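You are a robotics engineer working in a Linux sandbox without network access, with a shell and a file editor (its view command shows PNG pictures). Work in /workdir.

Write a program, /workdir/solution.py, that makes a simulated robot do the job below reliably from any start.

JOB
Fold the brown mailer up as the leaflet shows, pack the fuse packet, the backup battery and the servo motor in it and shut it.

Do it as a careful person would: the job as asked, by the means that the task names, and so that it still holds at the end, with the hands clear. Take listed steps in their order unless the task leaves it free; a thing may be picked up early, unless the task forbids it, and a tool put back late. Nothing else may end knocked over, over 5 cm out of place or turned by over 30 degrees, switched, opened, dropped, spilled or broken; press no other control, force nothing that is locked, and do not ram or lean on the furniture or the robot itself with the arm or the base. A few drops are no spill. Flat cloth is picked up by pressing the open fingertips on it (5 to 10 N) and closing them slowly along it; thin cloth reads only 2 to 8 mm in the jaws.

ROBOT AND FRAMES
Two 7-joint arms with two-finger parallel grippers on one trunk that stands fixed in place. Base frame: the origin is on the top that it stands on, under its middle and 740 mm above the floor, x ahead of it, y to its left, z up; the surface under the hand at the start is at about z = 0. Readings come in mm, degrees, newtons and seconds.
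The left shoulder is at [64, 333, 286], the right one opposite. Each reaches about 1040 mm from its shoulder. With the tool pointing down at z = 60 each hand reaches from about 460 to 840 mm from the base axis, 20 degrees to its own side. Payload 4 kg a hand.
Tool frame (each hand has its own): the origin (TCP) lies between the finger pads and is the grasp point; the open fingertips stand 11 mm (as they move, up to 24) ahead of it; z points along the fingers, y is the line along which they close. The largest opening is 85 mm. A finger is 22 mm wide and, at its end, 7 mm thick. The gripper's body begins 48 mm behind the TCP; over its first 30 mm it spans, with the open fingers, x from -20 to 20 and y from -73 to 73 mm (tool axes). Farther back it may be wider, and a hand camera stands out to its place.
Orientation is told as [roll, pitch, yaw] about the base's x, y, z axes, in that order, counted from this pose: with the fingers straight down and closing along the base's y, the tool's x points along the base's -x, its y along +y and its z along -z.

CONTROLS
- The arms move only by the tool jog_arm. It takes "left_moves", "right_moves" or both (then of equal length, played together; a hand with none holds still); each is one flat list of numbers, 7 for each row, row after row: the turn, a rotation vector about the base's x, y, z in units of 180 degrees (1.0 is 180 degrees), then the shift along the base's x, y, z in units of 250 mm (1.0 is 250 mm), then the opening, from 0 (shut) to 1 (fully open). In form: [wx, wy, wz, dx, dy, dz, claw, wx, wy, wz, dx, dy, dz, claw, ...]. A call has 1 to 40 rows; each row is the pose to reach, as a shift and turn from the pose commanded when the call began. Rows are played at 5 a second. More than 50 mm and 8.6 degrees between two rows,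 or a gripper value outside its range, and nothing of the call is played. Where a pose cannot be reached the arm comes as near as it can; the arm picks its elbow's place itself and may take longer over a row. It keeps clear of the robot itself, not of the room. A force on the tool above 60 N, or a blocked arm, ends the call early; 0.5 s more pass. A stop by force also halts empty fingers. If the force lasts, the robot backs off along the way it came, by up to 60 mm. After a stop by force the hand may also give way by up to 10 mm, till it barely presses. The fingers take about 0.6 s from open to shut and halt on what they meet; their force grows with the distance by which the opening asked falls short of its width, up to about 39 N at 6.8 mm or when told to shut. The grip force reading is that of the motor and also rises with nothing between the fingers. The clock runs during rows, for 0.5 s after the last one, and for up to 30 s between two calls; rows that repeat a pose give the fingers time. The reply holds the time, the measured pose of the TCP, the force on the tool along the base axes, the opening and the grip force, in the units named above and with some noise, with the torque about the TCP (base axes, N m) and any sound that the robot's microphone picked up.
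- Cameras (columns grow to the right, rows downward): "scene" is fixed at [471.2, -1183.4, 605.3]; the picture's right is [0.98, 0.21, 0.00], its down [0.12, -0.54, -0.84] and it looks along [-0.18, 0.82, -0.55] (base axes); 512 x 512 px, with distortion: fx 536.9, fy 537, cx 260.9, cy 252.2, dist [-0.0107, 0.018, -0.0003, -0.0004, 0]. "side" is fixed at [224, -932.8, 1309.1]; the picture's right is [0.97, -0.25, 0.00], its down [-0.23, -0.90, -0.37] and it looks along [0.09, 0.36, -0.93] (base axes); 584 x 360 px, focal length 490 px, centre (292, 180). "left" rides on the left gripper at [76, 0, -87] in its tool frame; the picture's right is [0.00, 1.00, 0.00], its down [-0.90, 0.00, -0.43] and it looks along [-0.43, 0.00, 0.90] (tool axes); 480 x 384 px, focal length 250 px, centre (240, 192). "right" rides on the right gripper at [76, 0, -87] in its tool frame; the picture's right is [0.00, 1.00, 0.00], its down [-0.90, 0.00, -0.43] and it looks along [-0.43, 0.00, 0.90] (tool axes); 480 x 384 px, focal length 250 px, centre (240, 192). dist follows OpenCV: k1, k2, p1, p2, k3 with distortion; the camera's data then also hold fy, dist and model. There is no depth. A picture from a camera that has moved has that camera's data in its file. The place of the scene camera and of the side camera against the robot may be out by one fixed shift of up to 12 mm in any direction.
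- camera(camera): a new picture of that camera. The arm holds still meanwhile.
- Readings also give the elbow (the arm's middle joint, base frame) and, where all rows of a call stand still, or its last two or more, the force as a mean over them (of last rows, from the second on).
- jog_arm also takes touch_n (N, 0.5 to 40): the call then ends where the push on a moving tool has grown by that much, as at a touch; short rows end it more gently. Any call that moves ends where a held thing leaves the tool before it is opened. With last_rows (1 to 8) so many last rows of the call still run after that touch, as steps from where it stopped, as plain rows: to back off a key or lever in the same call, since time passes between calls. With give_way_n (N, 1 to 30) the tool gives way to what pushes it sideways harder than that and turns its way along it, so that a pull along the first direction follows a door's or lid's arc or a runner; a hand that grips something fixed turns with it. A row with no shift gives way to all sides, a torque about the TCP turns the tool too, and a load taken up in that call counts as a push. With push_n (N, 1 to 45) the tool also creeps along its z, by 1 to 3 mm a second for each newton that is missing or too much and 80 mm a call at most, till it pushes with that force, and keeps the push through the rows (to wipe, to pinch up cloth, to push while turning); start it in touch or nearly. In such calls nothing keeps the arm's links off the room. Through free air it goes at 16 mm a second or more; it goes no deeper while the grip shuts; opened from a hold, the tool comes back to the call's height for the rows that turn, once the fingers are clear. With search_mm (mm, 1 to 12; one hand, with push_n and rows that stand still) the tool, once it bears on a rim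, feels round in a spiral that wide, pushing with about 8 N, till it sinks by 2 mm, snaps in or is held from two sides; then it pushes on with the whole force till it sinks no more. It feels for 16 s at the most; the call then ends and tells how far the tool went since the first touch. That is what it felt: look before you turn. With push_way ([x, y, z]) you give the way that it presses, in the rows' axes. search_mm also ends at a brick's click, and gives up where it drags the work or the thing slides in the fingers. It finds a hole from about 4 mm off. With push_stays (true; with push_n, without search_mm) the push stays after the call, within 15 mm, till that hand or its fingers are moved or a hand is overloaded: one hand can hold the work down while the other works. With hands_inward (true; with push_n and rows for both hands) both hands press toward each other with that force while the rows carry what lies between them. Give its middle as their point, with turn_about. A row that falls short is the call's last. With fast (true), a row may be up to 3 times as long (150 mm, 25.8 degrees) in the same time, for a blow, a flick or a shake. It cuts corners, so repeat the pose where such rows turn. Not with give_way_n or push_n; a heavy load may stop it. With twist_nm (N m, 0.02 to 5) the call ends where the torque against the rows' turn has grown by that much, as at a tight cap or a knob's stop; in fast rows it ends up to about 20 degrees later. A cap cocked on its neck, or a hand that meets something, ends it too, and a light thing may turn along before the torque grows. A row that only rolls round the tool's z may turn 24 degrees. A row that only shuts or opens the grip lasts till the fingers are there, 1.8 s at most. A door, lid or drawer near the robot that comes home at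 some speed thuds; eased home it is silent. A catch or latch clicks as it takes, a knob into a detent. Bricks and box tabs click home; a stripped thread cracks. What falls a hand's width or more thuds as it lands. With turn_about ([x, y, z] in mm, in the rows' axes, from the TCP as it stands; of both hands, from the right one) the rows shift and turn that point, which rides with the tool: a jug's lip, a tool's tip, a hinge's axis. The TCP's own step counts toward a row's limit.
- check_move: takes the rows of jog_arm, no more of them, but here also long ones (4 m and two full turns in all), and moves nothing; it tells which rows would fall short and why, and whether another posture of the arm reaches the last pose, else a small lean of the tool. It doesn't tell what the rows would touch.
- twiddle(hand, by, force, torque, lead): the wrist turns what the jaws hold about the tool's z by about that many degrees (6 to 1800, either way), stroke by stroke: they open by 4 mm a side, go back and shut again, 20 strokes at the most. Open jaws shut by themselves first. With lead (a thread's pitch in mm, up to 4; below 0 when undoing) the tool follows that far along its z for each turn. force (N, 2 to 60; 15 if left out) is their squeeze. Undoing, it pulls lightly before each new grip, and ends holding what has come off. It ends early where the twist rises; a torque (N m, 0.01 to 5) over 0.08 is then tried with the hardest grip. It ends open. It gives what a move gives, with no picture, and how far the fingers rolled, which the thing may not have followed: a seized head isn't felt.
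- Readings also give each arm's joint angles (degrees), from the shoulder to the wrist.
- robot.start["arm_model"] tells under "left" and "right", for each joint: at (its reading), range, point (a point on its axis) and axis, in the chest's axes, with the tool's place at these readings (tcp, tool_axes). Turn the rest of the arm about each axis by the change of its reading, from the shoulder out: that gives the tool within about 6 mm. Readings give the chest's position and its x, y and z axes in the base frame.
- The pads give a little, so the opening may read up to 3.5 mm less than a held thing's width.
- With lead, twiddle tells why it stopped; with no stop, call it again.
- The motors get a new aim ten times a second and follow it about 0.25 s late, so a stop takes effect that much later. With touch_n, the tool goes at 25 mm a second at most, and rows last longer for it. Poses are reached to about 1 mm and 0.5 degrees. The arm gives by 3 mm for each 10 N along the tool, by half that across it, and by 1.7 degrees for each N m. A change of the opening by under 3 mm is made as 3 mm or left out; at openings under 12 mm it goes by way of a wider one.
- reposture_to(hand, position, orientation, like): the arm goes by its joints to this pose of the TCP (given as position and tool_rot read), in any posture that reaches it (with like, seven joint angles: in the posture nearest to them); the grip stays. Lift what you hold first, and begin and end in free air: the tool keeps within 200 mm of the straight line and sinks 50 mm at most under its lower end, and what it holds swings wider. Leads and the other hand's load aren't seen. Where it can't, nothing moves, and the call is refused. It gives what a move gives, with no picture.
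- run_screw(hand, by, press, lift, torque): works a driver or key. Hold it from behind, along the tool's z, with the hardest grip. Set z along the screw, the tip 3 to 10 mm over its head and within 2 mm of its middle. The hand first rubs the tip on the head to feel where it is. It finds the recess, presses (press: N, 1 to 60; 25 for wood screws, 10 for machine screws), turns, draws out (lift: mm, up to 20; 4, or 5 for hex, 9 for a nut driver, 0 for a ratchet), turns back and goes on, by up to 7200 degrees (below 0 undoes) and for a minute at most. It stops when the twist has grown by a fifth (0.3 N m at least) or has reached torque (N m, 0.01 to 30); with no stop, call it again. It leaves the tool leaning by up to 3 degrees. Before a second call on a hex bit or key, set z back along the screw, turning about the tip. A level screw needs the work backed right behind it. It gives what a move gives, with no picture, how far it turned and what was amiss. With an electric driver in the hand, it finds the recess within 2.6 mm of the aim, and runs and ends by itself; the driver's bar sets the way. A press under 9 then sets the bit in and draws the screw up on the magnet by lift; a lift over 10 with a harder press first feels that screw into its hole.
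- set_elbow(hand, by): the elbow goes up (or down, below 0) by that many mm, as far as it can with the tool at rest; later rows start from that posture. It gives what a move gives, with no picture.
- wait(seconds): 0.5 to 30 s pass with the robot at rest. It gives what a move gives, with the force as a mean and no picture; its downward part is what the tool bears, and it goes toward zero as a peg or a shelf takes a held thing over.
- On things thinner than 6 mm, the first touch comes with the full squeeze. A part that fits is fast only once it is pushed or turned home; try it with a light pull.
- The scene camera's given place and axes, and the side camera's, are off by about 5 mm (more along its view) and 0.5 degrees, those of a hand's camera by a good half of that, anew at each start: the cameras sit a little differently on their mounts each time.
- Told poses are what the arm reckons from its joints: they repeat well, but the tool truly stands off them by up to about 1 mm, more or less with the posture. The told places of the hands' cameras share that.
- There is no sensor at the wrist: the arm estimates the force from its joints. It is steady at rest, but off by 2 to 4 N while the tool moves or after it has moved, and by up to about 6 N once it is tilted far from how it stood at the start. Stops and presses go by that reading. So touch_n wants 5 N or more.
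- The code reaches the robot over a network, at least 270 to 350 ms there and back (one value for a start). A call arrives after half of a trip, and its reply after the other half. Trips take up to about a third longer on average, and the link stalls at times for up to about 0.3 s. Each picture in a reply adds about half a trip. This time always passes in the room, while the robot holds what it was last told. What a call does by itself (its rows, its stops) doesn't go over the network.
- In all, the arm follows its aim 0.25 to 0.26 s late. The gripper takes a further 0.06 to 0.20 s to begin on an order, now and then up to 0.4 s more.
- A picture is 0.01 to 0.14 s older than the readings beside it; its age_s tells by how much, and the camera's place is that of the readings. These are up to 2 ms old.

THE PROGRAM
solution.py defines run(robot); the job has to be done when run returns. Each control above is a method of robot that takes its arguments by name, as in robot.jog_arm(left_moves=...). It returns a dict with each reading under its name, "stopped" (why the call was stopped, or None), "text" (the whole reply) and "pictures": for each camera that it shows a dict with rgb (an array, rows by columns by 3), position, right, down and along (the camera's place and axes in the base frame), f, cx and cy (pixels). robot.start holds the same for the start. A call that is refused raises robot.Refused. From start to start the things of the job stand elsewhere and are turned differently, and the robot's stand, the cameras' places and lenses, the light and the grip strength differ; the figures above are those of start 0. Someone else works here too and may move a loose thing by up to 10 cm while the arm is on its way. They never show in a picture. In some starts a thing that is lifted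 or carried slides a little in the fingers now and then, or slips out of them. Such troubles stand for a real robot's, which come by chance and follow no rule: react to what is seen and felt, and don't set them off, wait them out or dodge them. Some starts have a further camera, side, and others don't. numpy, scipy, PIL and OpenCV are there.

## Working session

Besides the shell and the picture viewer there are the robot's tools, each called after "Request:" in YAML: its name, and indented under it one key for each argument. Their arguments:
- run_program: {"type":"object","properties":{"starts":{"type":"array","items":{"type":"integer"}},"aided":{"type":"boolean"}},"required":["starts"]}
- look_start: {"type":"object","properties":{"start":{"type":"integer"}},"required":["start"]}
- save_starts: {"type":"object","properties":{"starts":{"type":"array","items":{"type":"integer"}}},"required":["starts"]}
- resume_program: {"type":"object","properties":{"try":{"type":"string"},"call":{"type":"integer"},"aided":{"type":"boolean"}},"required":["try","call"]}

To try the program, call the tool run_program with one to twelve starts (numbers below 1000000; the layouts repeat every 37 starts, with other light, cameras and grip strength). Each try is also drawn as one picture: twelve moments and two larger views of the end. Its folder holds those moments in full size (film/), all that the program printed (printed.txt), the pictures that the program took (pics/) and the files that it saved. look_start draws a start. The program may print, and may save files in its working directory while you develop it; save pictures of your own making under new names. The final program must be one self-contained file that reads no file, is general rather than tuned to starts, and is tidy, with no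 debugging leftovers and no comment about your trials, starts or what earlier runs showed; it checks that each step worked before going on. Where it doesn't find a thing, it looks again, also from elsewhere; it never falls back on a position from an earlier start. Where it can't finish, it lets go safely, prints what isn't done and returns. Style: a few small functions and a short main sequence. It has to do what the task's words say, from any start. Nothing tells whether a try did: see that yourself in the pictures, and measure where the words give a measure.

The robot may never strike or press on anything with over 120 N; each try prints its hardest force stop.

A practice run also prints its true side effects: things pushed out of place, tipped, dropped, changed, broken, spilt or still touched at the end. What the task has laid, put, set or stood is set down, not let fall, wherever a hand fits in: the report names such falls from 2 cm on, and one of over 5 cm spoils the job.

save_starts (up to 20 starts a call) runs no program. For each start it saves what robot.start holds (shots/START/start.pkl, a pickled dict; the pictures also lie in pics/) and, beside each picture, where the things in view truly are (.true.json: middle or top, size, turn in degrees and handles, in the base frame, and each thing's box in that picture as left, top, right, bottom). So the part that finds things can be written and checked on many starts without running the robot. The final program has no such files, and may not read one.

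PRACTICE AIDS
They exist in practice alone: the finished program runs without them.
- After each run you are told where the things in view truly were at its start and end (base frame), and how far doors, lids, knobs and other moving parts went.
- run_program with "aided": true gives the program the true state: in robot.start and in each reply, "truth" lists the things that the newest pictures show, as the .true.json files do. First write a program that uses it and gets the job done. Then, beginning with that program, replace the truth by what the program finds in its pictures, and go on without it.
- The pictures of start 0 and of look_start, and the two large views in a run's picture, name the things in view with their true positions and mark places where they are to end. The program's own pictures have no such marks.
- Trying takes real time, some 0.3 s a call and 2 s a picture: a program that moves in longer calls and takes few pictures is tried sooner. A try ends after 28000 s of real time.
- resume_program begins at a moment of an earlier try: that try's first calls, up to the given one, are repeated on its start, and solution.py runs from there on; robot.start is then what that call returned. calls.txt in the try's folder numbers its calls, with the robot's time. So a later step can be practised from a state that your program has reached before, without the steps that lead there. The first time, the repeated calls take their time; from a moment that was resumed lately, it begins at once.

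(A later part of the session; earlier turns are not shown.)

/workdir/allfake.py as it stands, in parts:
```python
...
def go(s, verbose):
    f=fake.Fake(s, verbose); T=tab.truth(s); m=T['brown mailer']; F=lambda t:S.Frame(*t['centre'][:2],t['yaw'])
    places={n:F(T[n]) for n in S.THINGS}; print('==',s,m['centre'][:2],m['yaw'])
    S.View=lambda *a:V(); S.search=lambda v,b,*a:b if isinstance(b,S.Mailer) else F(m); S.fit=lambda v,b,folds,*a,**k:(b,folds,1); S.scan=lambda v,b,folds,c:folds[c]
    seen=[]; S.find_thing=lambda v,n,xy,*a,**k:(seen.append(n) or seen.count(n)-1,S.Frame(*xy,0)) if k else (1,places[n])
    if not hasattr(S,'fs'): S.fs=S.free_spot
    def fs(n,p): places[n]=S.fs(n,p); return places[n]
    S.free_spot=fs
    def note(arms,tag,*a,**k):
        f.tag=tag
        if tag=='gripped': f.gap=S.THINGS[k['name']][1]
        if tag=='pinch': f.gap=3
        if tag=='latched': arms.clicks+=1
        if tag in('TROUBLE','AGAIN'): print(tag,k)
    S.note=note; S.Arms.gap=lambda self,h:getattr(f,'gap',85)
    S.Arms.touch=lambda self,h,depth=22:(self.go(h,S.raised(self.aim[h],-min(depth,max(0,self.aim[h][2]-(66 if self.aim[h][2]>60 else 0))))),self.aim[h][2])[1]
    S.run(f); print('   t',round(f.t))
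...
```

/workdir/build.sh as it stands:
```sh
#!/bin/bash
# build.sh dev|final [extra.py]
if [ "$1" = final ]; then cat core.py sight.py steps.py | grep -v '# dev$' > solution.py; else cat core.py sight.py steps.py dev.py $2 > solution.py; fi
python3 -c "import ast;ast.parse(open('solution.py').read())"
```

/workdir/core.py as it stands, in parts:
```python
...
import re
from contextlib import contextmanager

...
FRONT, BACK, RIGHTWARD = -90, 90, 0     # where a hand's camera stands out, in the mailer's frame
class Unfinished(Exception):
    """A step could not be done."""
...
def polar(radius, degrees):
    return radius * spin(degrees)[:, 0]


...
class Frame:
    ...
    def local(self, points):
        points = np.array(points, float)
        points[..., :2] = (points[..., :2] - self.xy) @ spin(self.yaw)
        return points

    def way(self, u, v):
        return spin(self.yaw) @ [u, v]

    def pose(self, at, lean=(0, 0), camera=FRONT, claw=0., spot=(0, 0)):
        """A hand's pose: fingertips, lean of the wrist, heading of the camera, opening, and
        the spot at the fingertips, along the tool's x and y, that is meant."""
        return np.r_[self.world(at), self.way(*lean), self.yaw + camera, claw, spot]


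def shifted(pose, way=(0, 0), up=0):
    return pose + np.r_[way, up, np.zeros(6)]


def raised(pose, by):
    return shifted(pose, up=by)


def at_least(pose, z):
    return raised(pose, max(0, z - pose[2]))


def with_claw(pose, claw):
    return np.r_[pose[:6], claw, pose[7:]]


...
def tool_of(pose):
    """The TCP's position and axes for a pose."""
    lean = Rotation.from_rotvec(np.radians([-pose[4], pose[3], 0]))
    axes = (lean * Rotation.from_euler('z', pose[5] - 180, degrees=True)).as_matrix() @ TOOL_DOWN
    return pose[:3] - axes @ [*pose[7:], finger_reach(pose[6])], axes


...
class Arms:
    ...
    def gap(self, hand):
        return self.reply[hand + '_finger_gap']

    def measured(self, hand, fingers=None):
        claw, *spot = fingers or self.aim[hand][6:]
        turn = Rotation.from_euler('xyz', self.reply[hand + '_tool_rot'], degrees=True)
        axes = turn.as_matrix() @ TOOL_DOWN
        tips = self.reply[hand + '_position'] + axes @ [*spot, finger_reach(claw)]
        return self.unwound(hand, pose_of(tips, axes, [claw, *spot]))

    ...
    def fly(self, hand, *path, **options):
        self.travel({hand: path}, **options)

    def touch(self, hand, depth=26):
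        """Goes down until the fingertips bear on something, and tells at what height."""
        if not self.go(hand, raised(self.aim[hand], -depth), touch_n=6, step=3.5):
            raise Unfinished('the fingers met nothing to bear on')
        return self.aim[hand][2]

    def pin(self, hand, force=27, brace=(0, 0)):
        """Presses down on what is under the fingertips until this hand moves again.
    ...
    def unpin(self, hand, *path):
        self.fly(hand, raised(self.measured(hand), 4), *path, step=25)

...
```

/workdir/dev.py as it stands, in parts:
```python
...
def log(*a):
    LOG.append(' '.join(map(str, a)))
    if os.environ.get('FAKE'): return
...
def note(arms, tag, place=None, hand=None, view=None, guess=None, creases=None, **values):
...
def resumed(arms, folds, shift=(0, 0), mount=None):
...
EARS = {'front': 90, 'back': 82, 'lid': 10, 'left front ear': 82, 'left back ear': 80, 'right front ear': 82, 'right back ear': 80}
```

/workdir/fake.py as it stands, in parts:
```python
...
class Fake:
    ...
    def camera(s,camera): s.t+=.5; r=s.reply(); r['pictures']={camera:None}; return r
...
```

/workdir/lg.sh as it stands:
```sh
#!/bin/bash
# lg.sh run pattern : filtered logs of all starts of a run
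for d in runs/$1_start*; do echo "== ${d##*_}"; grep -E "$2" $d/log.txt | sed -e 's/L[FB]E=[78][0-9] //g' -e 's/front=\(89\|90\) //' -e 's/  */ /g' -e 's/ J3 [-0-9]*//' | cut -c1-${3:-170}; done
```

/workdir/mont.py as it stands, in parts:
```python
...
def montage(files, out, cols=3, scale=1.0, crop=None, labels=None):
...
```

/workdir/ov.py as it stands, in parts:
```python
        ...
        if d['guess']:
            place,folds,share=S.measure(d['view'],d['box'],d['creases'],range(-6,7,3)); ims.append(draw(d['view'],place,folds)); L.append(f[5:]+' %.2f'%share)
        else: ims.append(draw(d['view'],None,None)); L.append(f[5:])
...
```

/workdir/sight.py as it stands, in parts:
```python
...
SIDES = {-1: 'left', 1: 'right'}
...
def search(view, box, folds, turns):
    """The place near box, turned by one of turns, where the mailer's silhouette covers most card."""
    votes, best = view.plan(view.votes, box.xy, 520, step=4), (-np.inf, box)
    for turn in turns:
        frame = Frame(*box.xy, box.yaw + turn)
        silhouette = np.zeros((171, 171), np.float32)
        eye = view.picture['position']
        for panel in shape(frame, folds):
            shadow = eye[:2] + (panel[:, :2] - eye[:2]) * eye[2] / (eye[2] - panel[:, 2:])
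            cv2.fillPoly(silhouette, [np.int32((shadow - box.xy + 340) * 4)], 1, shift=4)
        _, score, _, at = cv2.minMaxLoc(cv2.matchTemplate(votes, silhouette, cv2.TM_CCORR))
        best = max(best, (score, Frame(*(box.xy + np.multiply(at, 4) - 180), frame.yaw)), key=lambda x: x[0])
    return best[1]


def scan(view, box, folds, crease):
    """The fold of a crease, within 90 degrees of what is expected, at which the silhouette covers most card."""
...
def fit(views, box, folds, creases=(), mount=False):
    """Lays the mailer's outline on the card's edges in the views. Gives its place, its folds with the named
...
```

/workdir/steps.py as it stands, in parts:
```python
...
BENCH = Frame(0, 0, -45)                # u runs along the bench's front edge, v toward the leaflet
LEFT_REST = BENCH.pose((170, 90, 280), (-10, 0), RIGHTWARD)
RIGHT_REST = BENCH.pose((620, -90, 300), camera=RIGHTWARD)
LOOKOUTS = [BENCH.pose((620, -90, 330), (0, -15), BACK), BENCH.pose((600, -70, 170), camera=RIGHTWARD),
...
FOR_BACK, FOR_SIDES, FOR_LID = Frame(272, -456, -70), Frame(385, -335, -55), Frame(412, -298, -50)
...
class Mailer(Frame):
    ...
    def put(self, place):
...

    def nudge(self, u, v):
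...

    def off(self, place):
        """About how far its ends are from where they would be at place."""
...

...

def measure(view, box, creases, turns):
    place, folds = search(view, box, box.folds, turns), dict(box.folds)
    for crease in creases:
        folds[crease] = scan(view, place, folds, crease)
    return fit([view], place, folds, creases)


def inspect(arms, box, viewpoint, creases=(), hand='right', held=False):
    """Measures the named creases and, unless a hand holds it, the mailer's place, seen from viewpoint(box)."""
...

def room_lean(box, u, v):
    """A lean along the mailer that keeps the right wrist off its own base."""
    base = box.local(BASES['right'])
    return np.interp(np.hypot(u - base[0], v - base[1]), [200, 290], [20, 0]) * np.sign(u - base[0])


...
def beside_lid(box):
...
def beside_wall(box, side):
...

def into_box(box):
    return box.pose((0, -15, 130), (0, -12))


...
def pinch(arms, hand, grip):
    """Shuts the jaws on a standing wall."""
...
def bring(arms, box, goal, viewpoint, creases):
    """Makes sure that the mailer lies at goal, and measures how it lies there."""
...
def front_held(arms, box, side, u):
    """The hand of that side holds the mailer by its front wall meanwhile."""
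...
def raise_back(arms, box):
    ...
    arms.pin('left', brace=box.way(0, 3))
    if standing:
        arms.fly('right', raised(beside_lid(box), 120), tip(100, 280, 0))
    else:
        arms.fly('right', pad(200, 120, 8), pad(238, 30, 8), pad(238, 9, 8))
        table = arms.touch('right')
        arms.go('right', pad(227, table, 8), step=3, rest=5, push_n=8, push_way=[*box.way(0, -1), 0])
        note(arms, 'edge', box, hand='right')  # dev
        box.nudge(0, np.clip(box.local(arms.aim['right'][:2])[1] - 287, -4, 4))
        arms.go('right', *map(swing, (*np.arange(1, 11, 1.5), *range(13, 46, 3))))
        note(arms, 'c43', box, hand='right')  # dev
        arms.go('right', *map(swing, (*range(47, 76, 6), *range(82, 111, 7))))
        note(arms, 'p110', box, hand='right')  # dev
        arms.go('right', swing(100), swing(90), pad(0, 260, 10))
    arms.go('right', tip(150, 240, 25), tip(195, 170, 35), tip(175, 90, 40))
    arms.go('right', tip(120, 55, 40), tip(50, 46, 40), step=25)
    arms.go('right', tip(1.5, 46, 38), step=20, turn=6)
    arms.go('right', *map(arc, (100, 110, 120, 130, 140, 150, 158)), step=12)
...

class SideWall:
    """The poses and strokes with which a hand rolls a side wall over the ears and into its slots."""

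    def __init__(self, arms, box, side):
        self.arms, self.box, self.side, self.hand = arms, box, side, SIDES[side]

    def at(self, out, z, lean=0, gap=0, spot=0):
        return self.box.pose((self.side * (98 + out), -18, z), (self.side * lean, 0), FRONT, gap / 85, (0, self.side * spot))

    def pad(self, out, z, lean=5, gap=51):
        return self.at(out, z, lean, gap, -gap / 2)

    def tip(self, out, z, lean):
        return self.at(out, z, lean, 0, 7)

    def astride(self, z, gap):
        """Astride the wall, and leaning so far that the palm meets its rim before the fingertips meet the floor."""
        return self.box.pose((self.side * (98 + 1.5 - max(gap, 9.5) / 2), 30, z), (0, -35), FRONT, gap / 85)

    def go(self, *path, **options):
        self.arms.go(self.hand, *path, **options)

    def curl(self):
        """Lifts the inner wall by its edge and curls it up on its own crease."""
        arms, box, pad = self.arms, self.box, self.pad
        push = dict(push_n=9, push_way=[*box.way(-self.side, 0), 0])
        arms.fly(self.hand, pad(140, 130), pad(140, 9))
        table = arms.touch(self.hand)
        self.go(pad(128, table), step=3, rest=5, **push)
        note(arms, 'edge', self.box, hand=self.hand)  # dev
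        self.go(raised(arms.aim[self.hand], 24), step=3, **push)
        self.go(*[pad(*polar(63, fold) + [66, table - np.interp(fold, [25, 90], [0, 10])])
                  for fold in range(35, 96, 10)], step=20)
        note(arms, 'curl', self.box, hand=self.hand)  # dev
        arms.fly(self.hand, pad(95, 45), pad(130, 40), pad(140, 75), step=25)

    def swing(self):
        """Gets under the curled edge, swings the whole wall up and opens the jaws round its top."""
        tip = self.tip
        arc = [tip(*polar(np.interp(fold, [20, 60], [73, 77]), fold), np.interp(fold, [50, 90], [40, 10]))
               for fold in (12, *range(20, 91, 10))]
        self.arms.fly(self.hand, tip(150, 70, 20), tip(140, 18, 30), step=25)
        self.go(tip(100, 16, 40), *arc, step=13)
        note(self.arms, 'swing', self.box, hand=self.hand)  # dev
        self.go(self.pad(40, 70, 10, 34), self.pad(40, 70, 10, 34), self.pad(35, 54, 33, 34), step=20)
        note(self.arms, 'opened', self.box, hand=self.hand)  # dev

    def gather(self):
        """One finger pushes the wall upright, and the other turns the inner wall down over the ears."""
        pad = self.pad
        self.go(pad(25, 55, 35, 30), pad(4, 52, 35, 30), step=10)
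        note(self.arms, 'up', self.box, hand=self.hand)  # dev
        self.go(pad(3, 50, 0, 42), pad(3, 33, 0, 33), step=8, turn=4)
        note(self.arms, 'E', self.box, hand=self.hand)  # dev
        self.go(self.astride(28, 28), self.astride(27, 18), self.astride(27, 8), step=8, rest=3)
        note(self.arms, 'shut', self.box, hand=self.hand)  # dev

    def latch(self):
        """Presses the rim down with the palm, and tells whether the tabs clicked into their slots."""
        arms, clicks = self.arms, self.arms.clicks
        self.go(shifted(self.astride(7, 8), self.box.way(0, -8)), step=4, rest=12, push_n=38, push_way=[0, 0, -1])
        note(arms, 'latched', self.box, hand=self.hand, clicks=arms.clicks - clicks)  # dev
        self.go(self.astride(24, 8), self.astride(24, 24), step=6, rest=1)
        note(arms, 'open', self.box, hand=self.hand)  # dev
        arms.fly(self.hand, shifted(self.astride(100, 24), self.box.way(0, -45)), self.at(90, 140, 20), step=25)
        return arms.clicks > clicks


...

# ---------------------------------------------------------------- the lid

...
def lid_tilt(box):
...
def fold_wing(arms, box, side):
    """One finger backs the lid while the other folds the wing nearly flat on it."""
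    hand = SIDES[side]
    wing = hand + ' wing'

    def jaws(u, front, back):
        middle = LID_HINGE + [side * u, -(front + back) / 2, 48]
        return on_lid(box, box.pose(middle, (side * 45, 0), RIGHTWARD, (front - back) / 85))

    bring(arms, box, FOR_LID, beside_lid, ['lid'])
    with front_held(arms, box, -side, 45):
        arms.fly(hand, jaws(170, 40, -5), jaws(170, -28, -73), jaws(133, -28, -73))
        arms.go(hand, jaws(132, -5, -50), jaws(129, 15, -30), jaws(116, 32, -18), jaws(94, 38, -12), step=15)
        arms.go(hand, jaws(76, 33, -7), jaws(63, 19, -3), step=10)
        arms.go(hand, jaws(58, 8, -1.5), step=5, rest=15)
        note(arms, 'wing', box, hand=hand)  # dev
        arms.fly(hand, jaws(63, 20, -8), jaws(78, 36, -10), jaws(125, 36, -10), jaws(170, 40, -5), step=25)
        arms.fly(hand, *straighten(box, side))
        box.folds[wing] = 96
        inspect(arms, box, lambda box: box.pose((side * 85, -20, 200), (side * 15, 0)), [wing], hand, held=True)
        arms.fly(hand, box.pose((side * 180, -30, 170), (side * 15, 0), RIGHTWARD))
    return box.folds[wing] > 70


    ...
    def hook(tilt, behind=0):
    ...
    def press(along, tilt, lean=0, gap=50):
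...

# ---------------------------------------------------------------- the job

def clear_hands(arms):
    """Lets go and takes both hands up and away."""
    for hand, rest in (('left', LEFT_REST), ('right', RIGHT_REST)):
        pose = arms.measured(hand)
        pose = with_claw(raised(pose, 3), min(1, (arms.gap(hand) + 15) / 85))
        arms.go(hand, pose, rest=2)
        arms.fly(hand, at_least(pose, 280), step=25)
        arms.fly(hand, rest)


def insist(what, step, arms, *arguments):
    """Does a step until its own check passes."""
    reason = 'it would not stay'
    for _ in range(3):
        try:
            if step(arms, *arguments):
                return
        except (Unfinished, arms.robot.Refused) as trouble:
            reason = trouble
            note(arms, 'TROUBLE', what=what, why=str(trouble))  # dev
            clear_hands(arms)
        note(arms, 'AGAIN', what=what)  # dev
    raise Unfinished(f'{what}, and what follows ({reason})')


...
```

```bash
cd /workdir && ./lg.sh 060 . 200
```

```text
== start33
#0 t264 start err[-3. -0. 0.] | back=81 RIW=46 RWT=5 | r [239 -18 14] F[ 1 -1 0] gap 0.0
#1 t265 in err[-3. -0. 0.] | back=81 RBE=79 RFE=79 RIW=46 RWT=5 | r [198 -19 16] F[ 3 -1 -1] gap 0.0
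#2 t267 f12 err[-3.8 0.6 0. ] | back=81 RBE=79 RFE=79 RIW=67 RWT=7 | r [170 -18 15] F[ 2 -2 0] gap 0.0
#3 t268 f20 err[-3. -0. 0.] | back=81 RBE=79 RFE=79 RIW=65 ROW=8 RWT=8 | r [167 -19 25] F[ 2 -1 0] gap 0.0
#4 t269 f30 err[-3. -0. 0.] | RBE=79 RFE=79 RIW=66 ROW=15 RWT=9 | r [162 -19 36] F[ 3 -1 -2] gap 0.0
#5 t270 f40 err[-3. -0. 0.] tilt 1 | RBE=79 RFE=80 RIW=68 ROW=21 RWT=10 | r [156 -18 48] F[ 4 -2 -3] gap 0.0
#6 t272 f50 err[-3.8 0.6 0. ] | RBE=79 RFE=83 RIW=70 ROW=30 RWT=10 | r [147 -18 58] F[ 3 -1 -1] gap 0.0
#7 t273 f60 err[-3.8 0.6 0. ] | RBE=79 RFE=85 RIW=72 ROW=38 RWT=10 | r [137 -18 67] F[3 0 0] gap 0.0
#8 t274 f70 err[-3.8 0.6 0. ] | RBE=79 RFE=86 RIW=76 ROW=45 RWT=11 | r [125 -18 72] F[ 3 -2 -2] gap 0.0
#9 t276 f80 err[-3.8 0.6 0. ] | RBE=80 RFE=87 RIW=80 ROW=54 RWT=11 | r [112 -18 75] F[2 0 0] gap 0.0
#10 t277 f90 err[-3.8 0.6 0. ] | RBE=82 RFE=88 RIW=82 ROW=62 RWT=11 | r [ 99 -19 77] F[2 0 1] gap 0.0
```

```bash
cd /workdir && python3 - <<'EOF'
s = open('steps.py').read()
old = s[s.index("class SideWall:"):s.index("# ---------------------------------------------------------------- the lid")]
new = '''class SideWall:
    """The poses and strokes with which a hand rolls a side wall over the ears and into its slots.
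    Places are told by how far out from the wall's foot they are, and how high."""

    def __init__(self, arms, box, side):
        self.arms, self.box, self.side, self.hand = arms, box, side, SIDES[side]

    def jaws(self, out, z, lean=0, gap=0, spot=0):
        side = self.side
        return self.box.pose((side * (98 + out), -18, z), (side * lean, 0), FRONT, gap / 85, (0, side * spot))

    def pad(self, out, z, lean=5, gap=51):
        return self.jaws(out, z, lean, gap, -gap / 2)

    def astride(self, z, gap):
        """Astride the wall, and leaning so far that the palm meets its rim before the fingertips meet the floor."""
        return self.box.pose((self.side * (100 - max(gap, 10) / 2), 30, z), (0, -35), FRONT, gap / 85)

    def go(self, *path, **options):
        self.arms.go(self.hand, *path, **options)

    def curl(self):
        """Lifts the inner wall by its edge and curls it up on its own crease."""
        arms, pad = self.arms, self.pad
        push = dict(push_n=9, push_way=[*self.box.way(-self.side, 0), 0])
        arms.fly(self.hand, pad(140, 130), pad(140, 9))
        table = arms.touch(self.hand)
        self.go(pad(128, table), step=3, rest=5, **push)
        self.go(raised(arms.aim[self.hand], 24), step=3, **push)
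        self.go(*[pad(*polar(63, fold) + [66, table - np.interp(fold, [25, 90], [0, 10])])
                  for fold in range(35, 96, 10)], step=20)
        note(arms, 'curl', self.box, hand=self.hand)  # dev

    def swing(self):
        """Pinches the inner wall, swings the outer one up by it, and lets it go where it stays."""
        def grip(fold, gap=0, along=30):
            lean = np.interp(fold, [38, 82], [0, 14])
            return self.jaws(*polar(69, fold) + polar(along, 90 + lean) + [0, 2], -lean, gap)

        self.go(grip(0, 22), step=15)
        pinch(self.arms, self.hand, grip(0))
        self.go(*map(grip, (*range(10, 81, 10), 84)), rest=8)
        note(self.arms, 'swing', self.box, hand=self.hand)  # dev
        self.go(*map(grip, (72, 60, 50, 40)), grip(40, 24), grip(40, 24))
        self.arms.fly(self.hand, grip(40, 24, 90), step=25)
        note(self.arms, 'rest', self.box, hand=self.hand)  # dev

    def gather(self):
        """One finger pushes the wall upright while the other turns the inner wall down over the ears.
        Tells whether all three layers are then between the jaws."""
        pad = self.pad
        self.arms.fly(self.hand, pad(140, 130, 20, 34), pad(135, 60, 35, 34), pad(110, 30, 35, 34), step=25)
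        self.go(pad(62, 34, 35, 34), pad(42, 45, 35, 34), pad(23, 53, 35, 32), pad(4, 52, 35, 30), step=10)
        note(self.arms, 'up', self.box, hand=self.hand)  # dev
        self.go(pad(3, 50, 0, 42), pad(3, 33, 0, 33), pad(2, 22, 0, 20), step=8, turn=4)
        self.go(self.jaws(-3, 22))
        note(self.arms, 'shut', self.box, hand=self.hand)  # dev
        return 7 < self.arms.gap(self.hand) < 13

    def latch(self):
        """Presses the rim down with the palm, and tells whether the tabs clicked into their slots."""
        arms, astride, clicks = self.arms, self.astride, self.arms.clicks
        self.go(self.pad(2, 22, 0, 15), self.pad(2, 22, 0, 15), astride(27, 15), step=12)
        self.go(astride(27, 8))
        note(arms, 'astride', self.box, hand=self.hand)  # dev
        self.go(shifted(astride(7, 8), self.box.way(0, -8)), step=4, rest=12, push_n=38, push_way=[0, 0, -1])
        note(arms, 'latched', self.box, hand=self.hand, clicks=arms.clicks - clicks)  # dev
        self.go(astride(24, 8), astride(24, 24), self.pad(9, 30, 0, 24), step=10)
        return arms.clicks > clicks

    def leave(self):
        self.arms.fly(self.hand, self.jaws(-3, 30, 0, 26), self.jaws(0, 120, 0, 26), self.jaws(90, 150, 20), step=25)


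def roll_wall(arms, box, side):
    """Raises a side wall and locks its inner wall in the slots."""
    wall, hand = SideWall(arms, box, side), SIDES[side]
    creases = outer, _, inner = [f'{hand} {part}' for part in ('wall', 'rim', 'inner wall')]
    bring(arms, box, FOR_SIDES if side > 0 else FOR_LID, beside_lid, ['lid', outer, inner])
    with front_held(arms, box, -side, 65):
        inspect(arms, box, lambda box: beside_wall(box, side), [outer, inner], hand, held=True)
        if box.folds[outer] < 25:
            if box.folds[inner] < 25:
                wall.curl()
            else:
                arms.fly(hand, wall.jaws(90, 130, 0, 70), wall.jaws(90, 32, 0, 70))
            box.folds[inner] = 46
            wall.swing()
        box.folds.update(zip(creases, (45, 25, 65)))
        locked = wall.gather() and wall.latch()
        wall.leave()
    if locked:
        box.folds.update(dict.fromkeys([*creases, hand + ' front ear', hand + ' back ear', 'back'], 90))
    return locked


'''
s = s.replace(old, new)
open('steps.py', 'w').write(s)
EOF
cat > x3.py <<'EOF'
def do_job(arms):
    box = resumed(arms, EARS, shift=(3, 0))
    wall = SideWall(arms, box, 1)
    wall.swing(); log(wall.gather() and wall.latch()); wall.leave()
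    note(arms, 'done', box)
    raise SystemExit
EOF
./build.sh dev x3.py
```

```text
(no output)
```

Request:
resume_program:
  try: "runs/057_start33"
  call: 96
  aided: true

```text
start 33: the program ran to its end; ended at 289 s after 11 calls; force stops 0; side effects: spares mailer front is still touched; picture: runs/061_start33/film.png
truly, at the start (base frame, mm): brown mailer middle [318.0, -444.0, 2.0], turned -69.0 degrees; fuse packet middle [503.0, -657.0, 9.0], turned -113.0 degrees; brown mailer inside top [322.0, -442.0, 3.0], turned -69.0 degrees; backup battery middle [641.0, -555.0, 9.0], turned -105.0 degrees; servo motor middle [449.0, -722.0, 9.0], turned 118.0 degrees; leaflet middle [607.0, -165.0, 133.0], turned -42.0 degrees; brown mailer right back ear middle [443.0, -526.0, 2.0], turned to 0.0 degrees (shut 90.0, open 0.0); brown mailer right lid wing middle [523.0, -485.0, 2.0], turned to 0.0 degrees (shut 90.0, open 0.0); brown mailer right outer wall middle [364.0, -565.0, 2.0], turned to -0.0 degrees (shut 90.0, open 0.0); brown mailer back wall middle [402.0, -412.0, 2.0], turned to -0.0 degrees (shut 90.0, open 0.0); brown mailer right wall top middle [376.0, -598.0, 2.0], turned to 0.0 degrees (shut 90.0, open 0.0); brown mailer lid middle [484.0, -382.0, 2.0], turned to -0.0 degrees (shut 90.0, open 0.0); brown mailer right inner wall middle [388.0, -630.0, 2.0], turned to 0.0 degrees (shut 90.0, open 0.0); brown mailer right front ear middle [278.0, -587.0, 2.0], turned to -0.0 degrees (shut 90.0, open 0.0); brown mailer tuck flap middle [562.0, -352.0, 2.0], turned to -0.0 degrees (shut 90.0, open 0.0); brown mailer front wall middle [235.0, -475.0, 2.0], turned to 0.0 degrees (shut 90.0, open 0.0)
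truly, at the end (base frame, mm): brown mailer middle [388.0, -334.0, 8.0], turned -54.0 degrees; fuse packet middle [503.0, -657.0, 9.0], turned -113.0 degrees; brown mailer inside top [391.0, -332.0, 9.0], turned -54.0 degrees; backup battery middle [641.0, -555.0, 9.0], turned -105.0 degrees; servo motor middle [449.0, -722.0, 9.0], turned 118.0 degrees; brown mailer left front ear middle [303.0, -272.0, 32.0], turned to 83.5 degrees (shut 90.0, open 0.0); brown mailer front wall middle [340.0, -366.0, 39.0], turned to 89.9 degrees (shut 90.0, open 0.0); brown mailer left outer wall middle [312.0, -229.0, 2.0], turned to 3.7 degrees (shut 90.0, open 0.0); brown mailer left back ear middle [359.0, -229.0, 36.0], turned to 79.6 degrees (shut 90.0, open 0.0); brown mailer right inner wall middle [458.0, -431.0, 95.0], turned to 69.6 degrees (shut 90.0, open 0.0); brown mailer right wall top middle [468.0, -445.0, 68.0], turned to 4.5 degrees (shut 90.0, open 0.0); brown mailer left wall top middle [291.0, -201.0, 2.0], turned to 1.0 degrees (shut 90.0, open 0.0); brown mailer right lid wing middle [506.0, -375.0, 133.0], turned to -0.2 degrees (shut 90.0, open 0.0); brown mailer back wall middle [438.0, -295.0, 39.0], turned to 79.3 degrees (shut 90.0, open 0.0); brown mailer left lid wing middle [377.0, -197.0, 119.0], turned to -0.3 degrees (shut 90.0, open 0.0); brown mailer left inner wall middle [271.0, -173.0, 3.0], turned to 0.8 degrees (shut 90.0, open 0.0)
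truly, parts that move: brown mailer right back ear turns from 90 (shut) to 0 (open) degrees: 0 at the start, -27.8 to 143 on the way, 82.2 at the end; brown mailer right lid wing turns from 90 (shut) to 0 (open) degrees: 0 at the start, -0.2 to 1.3 on the way, -0.2 at the end; brown mailer right outer wall turns from 90 (shut) to 0 (open) degrees: -0 at the start, -0 to 90.4 on the way, 62.7 at the end; brown mailer back wall turns from 90 (shut) to 0 (open) degrees: -0 at the start, -0 to 148 on the way, 79.3 at the end; brown mailer right wall top turns from 90 (shut) to 0 (open) degrees: 0 at the start, 0 to 10.9 on the way, 4.5 at the end; brown mailer lid turns from 90 (shut) to 0 (open) degrees: -0 at the start, -0 to 26.8 on the way, 8.4 at the end; brown mailer right inner wall turns from 90 (shut) to 0 (open) degrees: 0 at the start, 0 to 125.2 on the way, 69.6 at the end; brown mailer right front ear turns from 90 (shut) to 0 (open) degrees: -0 at the start, -9.2 to 150.5 on the way, 87.6 at the end
```

```bash
cd /workdir && ./lg.sh 061 . 200
```

```text
== start33
#2 t263 pinch gap=2.7 | RBE=79 RFE=80 RIW=77 ROW=3 RWT=10
#3 t268 swing err[-1.8 1.6 0. ] tilt 1 | RBE=88 RFE=89 RIW=17 ROW=85 | r [ 97 -17 97] F[2 1 0] gap 2.7
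#5 t272 rest err[-1.6 0.2 0. ] | RBE=79 RFE=85 RIW=44 ROW=42 RWT=4 | r [148 -18 134] F[ 1 1 -2] gap 24.0
#7 t279 up err[-3.8 0.6 0. ] | RBE=90 RFE=90 RIW=45 ROW=90 RWT=7 | r [103 -18 54] F[ 5 -1 2] gap 31.5
#9 t284 shut err[-1. 1. 0.] | RBE=89 RFE=89 RIW=123 ROW=87 RWT=3 | r [ 92 -17 27] F[-5 0 10] gap 36.9
False
 #10 jog_arm ['stopped in row 5 (right hand): the held thing left the tool; the commanded pose is now the measured one']
#11 t288 done err[ 0.6 -0.1 0. ] tilt 4 | back=79 LOW=4 RIW=70 RWT=4
```

```bash
cd /workdir && cat > x3.py <<'EOF'
def do_job(arms):
    box = resumed(arms, EARS, shift=(2, 0))
    wall = SideWall(arms, box, 1); pad = wall.pad
    for k, p in enumerate([pad(86, 32, 35, 34), pad(74, 33, 35, 34), pad(62, 34, 35, 34), pad(42, 45, 35, 34), pad(23, 53, 35, 32), pad(4, 52, 35, 30)]):
        wall.go(p, step=10); note(arms, 'g%d' % k, box, hand='right'); arms.robot.camera(camera='right')
    raise SystemExit
EOF
./build.sh dev x3.py
```

```text
(no output)
```

Request:
resume_program:
  try: "runs/061_start33"
  call: 102
  aided: true

```text
start 33: the program ran to its end; ended at 288 s after 12 calls; force stops 0; side effects: spares mailer front is still touched; spares mailer right inner is still touched; picture: runs/062_start33/film.png
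truly, at the start (base frame, mm): brown mailer middle [318.0, -444.0, 2.0], turned -69.0 degrees; fuse packet middle [503.0, -657.0, 9.0], turned -113.0 degrees; brown mailer inside top [322.0, -442.0, 3.0], turned -69.0 degrees; backup battery middle [641.0, -555.0, 9.0], turned -105.0 degrees; servo motor middle [449.0, -722.0, 9.0], turned 118.0 degrees; leaflet middle [607.0, -165.0, 133.0], turned -42.0 degrees; brown mailer right back ear middle [443.0, -526.0, 2.0], turned to 0.0 degrees (shut 90.0, open 0.0); brown mailer right lid wing middle [523.0, -485.0, 2.0], turned to 0.0 degrees (shut 90.0, open 0.0); brown mailer right outer wall middle [364.0, -565.0, 2.0], turned to -0.0 degrees (shut 90.0, open 0.0); brown mailer back wall middle [402.0, -412.0, 2.0], turned to -0.0 degrees (shut 90.0, open 0.0); brown mailer right wall top middle [376.0, -598.0, 2.0], turned to 0.0 degrees (shut 90.0, open 0.0); brown mailer lid middle [484.0, -382.0, 2.0], turned to -0.0 degrees (shut 90.0, open 0.0); brown mailer right inner wall middle [388.0, -630.0, 2.0], turned to 0.0 degrees (shut 90.0, open 0.0); brown mailer right front ear middle [278.0, -587.0, 2.0], turned to -0.0 degrees (shut 90.0, open 0.0); brown mailer tuck flap middle [562.0, -352.0, 2.0], turned to -0.0 degrees (shut 90.0, open 0.0); brown mailer front wall middle [235.0, -475.0, 2.0], turned to 0.0 degrees (shut 90.0, open 0.0)
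truly, at the end (base frame, mm): brown mailer middle [386.0, -331.0, 2.0], turned -54.0 degrees; fuse packet middle [503.0, -657.0, 9.0], turned -113.0 degrees; brown mailer inside top [390.0, -328.0, 3.0], turned -54.0 degrees; backup battery middle [641.0, -555.0, 9.0], turned -105.0 degrees; servo motor middle [449.0, -722.0, 9.0], turned 118.0 degrees; brown mailer right wall top middle [444.0, -409.0, 68.0], turned to 11.1 degrees (shut 90.0, open 0.0); brown mailer right inner wall middle [426.0, -386.0, 83.0], turned to 56.2 degrees (shut 90.0, open 0.0); brown mailer left front ear middle [303.0, -271.0, 32.0], turned to 83.6 degrees (shut 90.0, open 0.0); brown mailer right outer wall middle [444.0, -410.0, 33.0], turned to 90.4 degrees (shut 90.0, open 0.0); brown mailer right back ear middle [473.0, -385.0, 36.0], turned to 90.0 degrees (shut 90.0, open 0.0); brown mailer front wall middle [340.0, -365.0, 33.0], turned to 90.0 degrees (shut 90.0, open 0.0); brown mailer right lid wing middle [509.0, -378.0, 120.0], turned to -0.2 degrees (shut 90.0, open 0.0); brown mailer left outer wall middle [310.0, -226.0, 2.0], turned to 0.6 degrees (shut 90.0, open 0.0); brown mailer left back ear middle [359.0, -228.0, 36.0], turned to 79.7 degrees (shut 90.0, open 0.0); brown mailer left wall top middle [289.0, -197.0, 3.0], turned to 0.9 degrees (shut 90.0, open 0.0); brown mailer back wall middle [438.0, -293.0, 33.0], turned to 79.5 degrees (shut 90.0, open 0.0)
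truly, parts that move: brown mailer right back ear turns from 90 (shut) to 0 (open) degrees: 0 at the start, 0 to 90.1 on the way, 90 at the end; brown mailer right lid wing turns from 90 (shut) to 0 (open) degrees: 0 at the start, -0.2 to 0 on the way, -0.2 at the end; brown mailer right outer wall turns from 90 (shut) to 0 (open) degrees: -0 at the start, -0 to 90.4 on the way, 90.4 at the end; brown mailer back wall turns from 90 (shut) to 0 (open) degrees: -0 at the start, -0 to 80.1 on the way, 79.5 at the end; brown mailer right wall top turns from 90 (shut) to 0 (open) degrees: 0 at the start, 0 to 11.4 on the way, 11.1 at the end; brown mailer lid turns from 90 (shut) to 0 (open) degrees: -0 at the start, -0 to -0 on the way, -0 at the end; brown mailer right inner wall turns from 90 (shut) to 0 (open) degrees: 0 at the start, 0 to 77.3 on the way, 56.2 at the end; brown mailer right front ear turns from 90 (shut) to 0 (open) degrees: -0 at the start, -0 to 90 on the way, 90 at the end
```

```bash
cd /workdir && ./lg.sh 062 . 200; python3 - <<'EOF'
import mont, glob, numpy as np
from PIL import Image
fs = sorted(glob.glob('runs/062_start33/pics/*right.png'))[-6:]
mont.montage([np.array(Image.open(f).convert('RGB'))[90:350, 80:400] for f in fs], 'v/a.png', 3, 1.2, labels=[f[-14:] for f in fs])
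EOF
```

```text
== start33
#1 t276 g0 err[-2. 0. 0.] | RBE=79 RFE=86 RIW=44 ROW=42 RWT=4 | r [183 -18 33] F[ 1 -1 0] gap 34.8
#3 t278 g1 err[-2.8 0.6 0. ] | RBE=79 RFE=87 RIW=45 ROW=52 RWT=5 | r [172 -19 34] F[ 2 -2 0] gap 34.8
#5 t280 g2 err[-2.8 0.6 0. ] | RBE=83 RFE=88 RIW=45 ROW=65 RWT=5 | r [160 -19 34] F[ 2 -1 0] gap 34.8
#7 t282 g3 err[-2. 0. 0.] | RBE=88 RFE=89 RIW=45 ROW=82 RWT=5 | r [140 -19 45] F[ 2 -2 -1] gap 34.8
#9 t284 g4 err[-2.8 0.6 0. ] | RBE=90 RFE=90 RIW=45 ROW=90 RWT=6 | r [122 -19 54] F[ 3 -2 -1] gap 32.1
#11 t287 g5 err[-3.4 -0.2 0. ] | RBE=90 RFE=90 RIW=56 ROW=90 RWT=11 | r [103 -19 57] F[ 4 -4 9] gap 32.1
```

View /workdir/v/a.png

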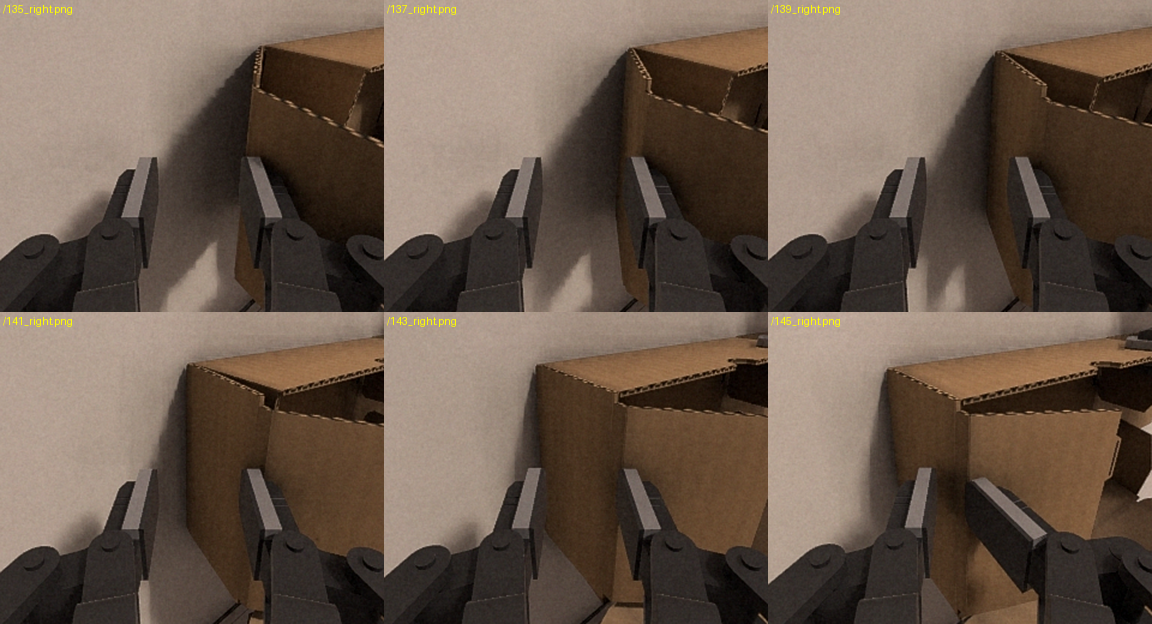

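```bash
cd /workdir && python3 - <<'EOF'
s = open('steps.py').read()
old = s[s.index("        self.arms.fly(self.hand, pad(140, 130, 20, 34)"):s.index("        note(self.arms, 'up'")]
new = '''        self.arms.fly(self.hand, pad(140, 130, 20, 46), pad(140, 60, 42, 46), pad(115, 24, 42, 46), step=25)
        self.go(*[pad(out, z, 42, 46) for out, z in ((92, 25), (62, 39), (38, 49), (20, 52), (4, 52))], step=12)
'''
s = s.replace(old, new)
s = s.replace("self.go(pad(3, 50, 0, 42), pad(3, 33, 0, 33), pad(2, 22, 0, 20), step=8, turn=4)", "self.go(pad(3, 50, 0, 42), pad(3, 33, 0, 33), pad(2, 22, 0, 20), step=8, turn=5)")
open('steps.py', 'w').write(s)
EOF
cat > x3.py <<'EOF'
def do_job(arms):
    box = resumed(arms, EARS, shift=(2, 0))
    wall = SideWall(arms, box, 1)
    log(wall.gather() and wall.latch()); wall.leave()
    note(arms, 'done', box)
    raise SystemExit
EOF
./build.sh dev x3.py
```

```text
(no output)
```

Request:
resume_program:
  try: "runs/061_start33"
  call: 102
  aided: true

```text
start 33: the program ran to its end; ended at 305 s after 10 calls; force stops 0; side effects: spares mailer front is still touched; picture: runs/063_start33/film.png
truly, at the start (base frame, mm): brown mailer middle [318.0, -444.0, 2.0], turned -69.0 degrees; fuse packet middle [503.0, -657.0, 9.0], turned -113.0 degrees; brown mailer inside top [322.0, -442.0, 3.0], turned -69.0 degrees; backup battery middle [641.0, -555.0, 9.0], turned -105.0 degrees; servo motor middle [449.0, -722.0, 9.0], turned 118.0 degrees; leaflet middle [607.0, -165.0, 133.0], turned -42.0 degrees; brown mailer right back ear middle [443.0, -526.0, 2.0], turned to 0.0 degrees (shut 90.0, open 0.0); brown mailer right lid wing middle [523.0, -485.0, 2.0], turned to 0.0 degrees (shut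 90.0, open 0.0); brown mailer right outer wall middle [364.0, -565.0, 2.0], turned to -0.0 degrees (shut 90.0, open 0.0); brown mailer back wall middle [402.0, -412.0, 2.0], turned to -0.0 degrees (shut 90.0, open 0.0); brown mailer right wall top middle [376.0, -598.0, 2.0], turned to 0.0 degrees (shut 90.0, open 0.0); brown mailer lid middle [484.0, -382.0, 2.0], turned to -0.0 degrees (shut 90.0, open 0.0); brown mailer right inner wall middle [388.0, -630.0, 2.0], turned to 0.0 degrees (shut 90.0, open 0.0); brown mailer right front ear middle [278.0, -587.0, 2.0], turned to -0.0 degrees (shut 90.0, open 0.0); brown mailer tuck flap middle [562.0, -352.0, 2.0], turned to -0.0 degrees (shut 90.0, open 0.0); brown mailer front wall middle [235.0, -475.0, 2.0], turned to 0.0 degrees (shut 90.0, open 0.0)
truly, at the end (base frame, mm): brown mailer middle [388.0, -333.0, 2.0], turned -54.0 degrees; fuse packet middle [503.0, -657.0, 9.0], turned -113.0 degrees; brown mailer inside top [391.0, -330.0, 3.0], turned -54.0 degrees; backup battery middle [641.0, -555.0, 9.0], turned -105.0 degrees; servo motor middle [449.0, -722.0, 9.0], turned 118.0 degrees; brown mailer left front ear middle [305.0, -272.0, 32.0], turned to 83.5 degrees (shut 90.0, open 0.0); brown mailer front wall middle [341.0, -366.0, 33.0], turned to 90.2 degrees (shut 90.0, open 0.0); brown mailer left back ear middle [357.0, -232.0, 33.0], turned to 79.6 degrees (shut 90.0, open 0.0); brown mailer left outer wall middle [312.0, -227.0, 2.0], turned to 0.5 degrees (shut 90.0, open 0.0); brown mailer right lid wing middle [496.0, -391.0, 121.0], turned to -0.2 degrees (shut 90.0, open 0.0); brown mailer left wall top middle [291.0, -199.0, 2.0], turned to 0.8 degrees (shut 90.0, open 0.0); brown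 mailer left lid wing middle [367.0, -212.0, 121.0], turned to -0.3 degrees (shut 90.0, open 0.0); brown mailer right wall top middle [444.0, -410.0, 65.0], turned to 81.1 degrees (shut 90.0, open 0.0); brown mailer back wall middle [435.0, -298.0, 33.0], turned to 88.0 degrees (shut 90.0, open 0.0); brown mailer lid middle [431.0, -301.0, 120.0], turned to 8.3 degrees (shut 90.0, open 0.0); brown mailer left inner wall middle [271.0, -171.0, 3.0], turned to -0.0 degrees (shut 90.0, open 0.0)
truly, parts that move: brown mailer right back ear turns from 90 (shut) to 0 (open) degrees: 0 at the start, 0 to 90 on the way, 89.5 at the end; brown mailer right lid wing turns from 90 (shut) to 0 (open) degrees: 0 at the start, -0.2 to 0 on the way, -0.2 at the end; brown mailer right outer wall turns from 90 (shut) to 0 (open) degrees: -0 at the start, -0 to 90.5 on the way, 89.6 at the end; brown mailer back wall turns from 90 (shut) to 0 (open) degrees: -0 at the start, -0 to 88 on the way, 88 at the end; brown mailer right wall top turns from 90 (shut) to 0 (open) degrees: 0 at the start, 0 to 81.1 on the way, 81.1 at the end; brown mailer lid turns from 90 (shut) to 0 (open) degrees: -0 at the start, -0 to 8.3 on the way, 8.3 at the end; brown mailer right inner wall turns from 90 (shut) to 0 (open) degrees: 0 at the start, 0 to 124.6 on the way, 98.2 at the end; brown mailer right front ear turns from 90 (shut) to 0 (open) degrees: -0 at the start, -0 to 90 on the way, 89.5 at the end
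```

```bash
cd /workdir && ./lg.sh 063 . 200
```

```text
== start33
#2 t281 up err[-2.8 0.6 0. ] | RBE=90 RFE=90 RIW=61 ROW=90 RWT=9 | r [103 -18 52] F[ 3 -3 0] gap 45.9
 #3 jog_arm ['stopped in row 16 (right hand): the held thing left the tool; the commanded pose is now the measured one']
#5 t289 shut err[-0.6 0.2 0. ] | RBE=90 RFE=90 RIW=125 ROW=90 RWT=54 | r [ 94 -18 22] F[-3 0 -1] gap 9.3
#7 t294 astride err[0.6 1.8 0. ] | back=81 RBE=90 RFE=90 RIW=122 ROW=90 RWT=55 | r [95 29 27] F[-3 -2 -2] gap 10.5
#8 t299 latched err[-0. 1. 0.] clicks=0 | back=83 RBE=90 RFE=90 RIW=101 ROW=90 RWT=79 | r [95 27 12] F[-3 6 35] gap 9.6 o[-63 -57 38]
 #9 jog_arm ['heard: click, click']
True
#10 t305 done err[-0.6 0.2 0. ] | back=88 lid=8 RWT=81
```

```bash
cd /workdir && python3 - <<'EOF'
s = open('steps.py').read()
s = s.replace("(self.side * (100 - max(gap, 10) / 2), 30, z), (0, -35)", "(self.side * (100 - max(gap, 10) / 2), 34, z), (0, -42)")
s = s.replace("shifted(astride(7, 8), self.box.way(0, -8))", "shifted(astride(5, 8), self.box.way(0, -10))")
old = s[s.index("def measure(view, box, creases, turns):"):s.index("def room_lean")]
new = '''def measure(view, box, creases, held):
    """The best fit of the mailer to a view: where it is expected, near there or, unless it is held, anywhere."""
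    best = None, None, 0
    for turns in (range(-6, 7, 3), None, range(-45, 46, 3))[:2 if held else 3]:
        place, folds = search(view, box, box.folds, turns) if turns else box, dict(box.folds)
        for crease in creases:
            folds[crease] = scan(view, place, folds, crease)
        best = max(best, fit([view], place, folds, creases), key=lambda found: found[2])
        if best[2] > .65:
            break
    return best


def inspect(arms, box, viewpoint, creases=(), hand='right', held=False):
    """Measures the named creases and, unless a hand holds it, the mailer's place, seen from viewpoint(box)."""
    for attempt in range(4):
        view = arms.view(hand, raised(viewpoint(box), 50 * (attempt % 2)))
        place, folds, share = measure(view, box, creases, held)
        note(arms, 'inspect', place, view=view, guess=box, creases=creases, share=share, **{c: folds[c] for c in creases if folds})  # dev
        if share < .5:
            continue
        moved, box.folds = box.off(place), folds
        if not held:
            box.put(place)
        if held or moved < 30:
            return view
    raise Unfinished('the mailer does not look as it should')


'''
s = s.replace(old, new)

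old = s[s.index("    bring(arms, box, FOR_LID, beside_lid, ['lid'])\n    aside, tilt"):s.index("# ---------------------------------------------------------------- the job")]
new = '''    bring(arms, box, FOR_LID, beside_lid if lid_tilt(box) < 45 else across_lid, ['lid'])
    aside, tilt = box.pose((-170, 0, 130), (-22, 0), -155), round(lid_tilt(box))
    arms.fly('left', aside, box.pose((-104, 15, 74), (-22, 0), -155))
    arms.pin('left', 20)
    box.folds.update({'back': 90, 'lid': 90, 'tuck': 90})
    if tilt < 55:
        arms.fly('right', raised(beside_lid(box), 80), raised(hook(tilt, 15), 75), step=30)
        arms.go('right', hook(tilt, 15), hook(tilt + 4), step=15)
        note(arms, 'hooked', box, hand='right')  # dev
        arms.go('right', *map(hook, (*range(tilt + 9, 56, 5), 58, 61, 64, 67)))
        note(arms, 't67', box, hand='right')  # dev
        arms.go('right', press(70, 69, 8, 70), press(82, 74, 0, 60), press(90, 79), step=6)
    else:
        arms.fly('right', raised(press(90, 50), 60), press(90, 50))
    arms.go('right', press(95, 85), press(95, 91), press(95, 95), step=3.5, rest=10)
    note(arms, 'pressed', box, hand='right')  # dev
    arms.fly('right', press(95, 85), press(95, 50), step=8)
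    arms.unpin('left', aside, LEFT_REST)
    inspect(arms, box, across_lid, ['lid'])
    return lid_tilt(box) > 86


'''
s = s.replace(old, new)
s = s.replace('''def into_box(box):''', '''def across_lid(box):
    return box.pose((130, 0, 215), (38, 0), RIGHTWARD)


def into_box(box):''')

old = s[s.index("def clear_hands(arms):"):s.index("def insist(")]
new = '''def clear_hands(arms):
    """Lets go, draws both hands back along their fingers, and takes them up and away."""
    def let_go(hand):
        pose = with_claw(raised(arms.measured(hand), 3), min(1, (arms.gap(hand) + 15) / 85))
        arms.go(hand, pose, rest=2)
        way = -tool_of(pose)[1][:, 2] * np.interp(pose[2], [150, 250], [90, 0])
        arms.fly(hand, shifted(pose, way[:2], way[2]), step=25)

    def withdraw(hand):
        arms.fly(hand, at_least(arms.aim[hand], 260), step=25)
        arms.fly(hand, RESTS[hand])

    for action in (let_go, withdraw, withdraw):
        for hand in ('right', 'left'):
            with suppress(Unfinished, arms.robot.Refused):
                action(hand)


'''
s = s.replace(old, new)
s = s.replace('''LEFT_REST = BENCH.pose((170, 90, 280), (-10, 0), RIGHTWARD)
RIGHT_REST = BENCH.pose((620, -90, 300), camera=RIGHTWARD)''', '''RESTS = {'left': BENCH.pose((170, 90, 280), (-10, 0), RIGHTWARD), 'right': BENCH.pose((620, -90, 300), camera=RIGHTWARD)}''')
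s = s.replace("LEFT_REST", "RESTS['left']")
s = s.replace("        box.nudge(0, np.clip(box.local(arms.aim['right'][:2])[1] - 287, -4, 4))\n", "        box.nudge(0, np.clip(box.local(arms.aim['right'][:2])[1] - 287, -4, 4))\n")
open('steps.py', 'w').write(s)
c = open('core.py').read()
c = c.replace("from contextlib import contextmanager", "from contextlib import contextmanager, suppress")
open('core.py', 'w').write(c)
v = open('sight.py').read()
v = v.replace("* eye[2] / (eye[2] - panel[:, 2:])", "/ np.maximum(1 - panel[:, 2:] / eye[2], .4)")
open('sight.py', 'w').write(v)
o = open('ov.py').read()
o = o.replace("d['creases'],range(-6,7,3))", "d['creases'],False)")
open('ov.py', 'w').write(o)
a = open('allfake.py').read()
a = a.replace("if tag=='pinch': f.gap=3", "if tag=='pinch': f.gap=3\n        if tag=='shut': f.gap=9").replace("S.scan=lambda v,b,folds,c:folds[c]", "S.scan=lambda v,b,folds,c:folds.get(c,0)").replace("depth=22", "depth=26")
open('allfake.py', 'w').write(a)
EOF
./build.sh dev && python3 allfake.py 0 9 17 33 35 2>&1 | tail -25 | cut -c1-200
```

```text
   t 612
== 17 [399.0, -441.0] 44.0
[119 t=339 after pinch] l: J4 24..79 J5 -3..1 J6 53..101 J7 74..77 gap (-9, 20, 21) low 74 self 193
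[120 t=342 after swing] l: J4 42..73 J5 -2..-0 J6 60..88 J7 75..77 gap (18, 20, 22) low 74 self 193
[126 t=358 after shut] l: J4 39..61 J5 -1..26 J6 61..87 J7 58..77 gap (21, 21, 34) low 47 self 193
[127 t=359 after shut] l: J4 40..40 J5 27..27 J6 87..87 J7 57..57 gap (21, 21, 34) low 47 self 193
[128 t=363 after astride] l: J4 37..40 J5 29..36 J6 88..89 J7 54..57 gap (21, 21, 34) low 25 self 193
[129 t=367 after latched] l: J4 37..61 J5 11..36 J6 62..90 J7 54..70 gap (24, 21, 34) low 31 self 193
   t 597
== 33 [318.0, -444.0] -69.0
[110 t=313 after pinch] l: J4 24..79 J5 -3..1 J6 53..101 J7 74..77 gap (-8, 20, 21) low 74 self 193
[111 t=315 after swing] l: J4 42..73 J5 -2..-0 J6 60..88 J7 75..77 gap (18, 20, 22) low 74 self 193
[117 t=331 after shut] l: J4 39..61 J5 -1..26 J6 61..87 J7 58..77 gap (21, 21, 34) low 47 self 193
[118 t=332 after shut] l: J4 40..40 J5 27..27 J6 87..87 J7 57..57 gap (21, 21, 34) low 47 self 193
[119 t=336 after astride] l: J4 37..40 J5 29..36 J6 88..89 J7 54..57 gap (21, 21, 34) low 25 self 193
[120 t=340 after latched] l: J4 37..61 J5 11..36 J6 62..90 J7 54..70 gap (24, 21, 34) low 31 self 193
   t 572
== 35 [311.0, -368.0] 79.0
[127 t=355 after pinch] l: J4 24..79 J5 -3..0 J6 53..101 J7 74..77 gap (-8, 20, 21) low 74 self 193
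[128 t=357 after swing] l: J4 42..73 J5 -2..-0 J6 60..88 J7 75..77 gap (18, 20, 22) low 74 self 193
[134 t=373 after shut] l: J4 39..61 J5 -1..26 J6 61..87 J7 58..77 gap (21, 21, 34) low 47 self 193
[135 t=374 after shut] l: J4 40..40 J5 27..27 J6 87..87 J7 57..57 gap (21, 21, 34) low 47 self 193
[136 t=379 after astride] l: J4 37..40 J5 28..36 J6 88..89 J7 54..57 gap (21, 21, 34) low 25 self 193
[137 t=382 after latched] l: J4 37..61 J5 11..36 J6 62..90 J7 54..70 gap (24, 21, 34) low 31 self 193
   t 612
```

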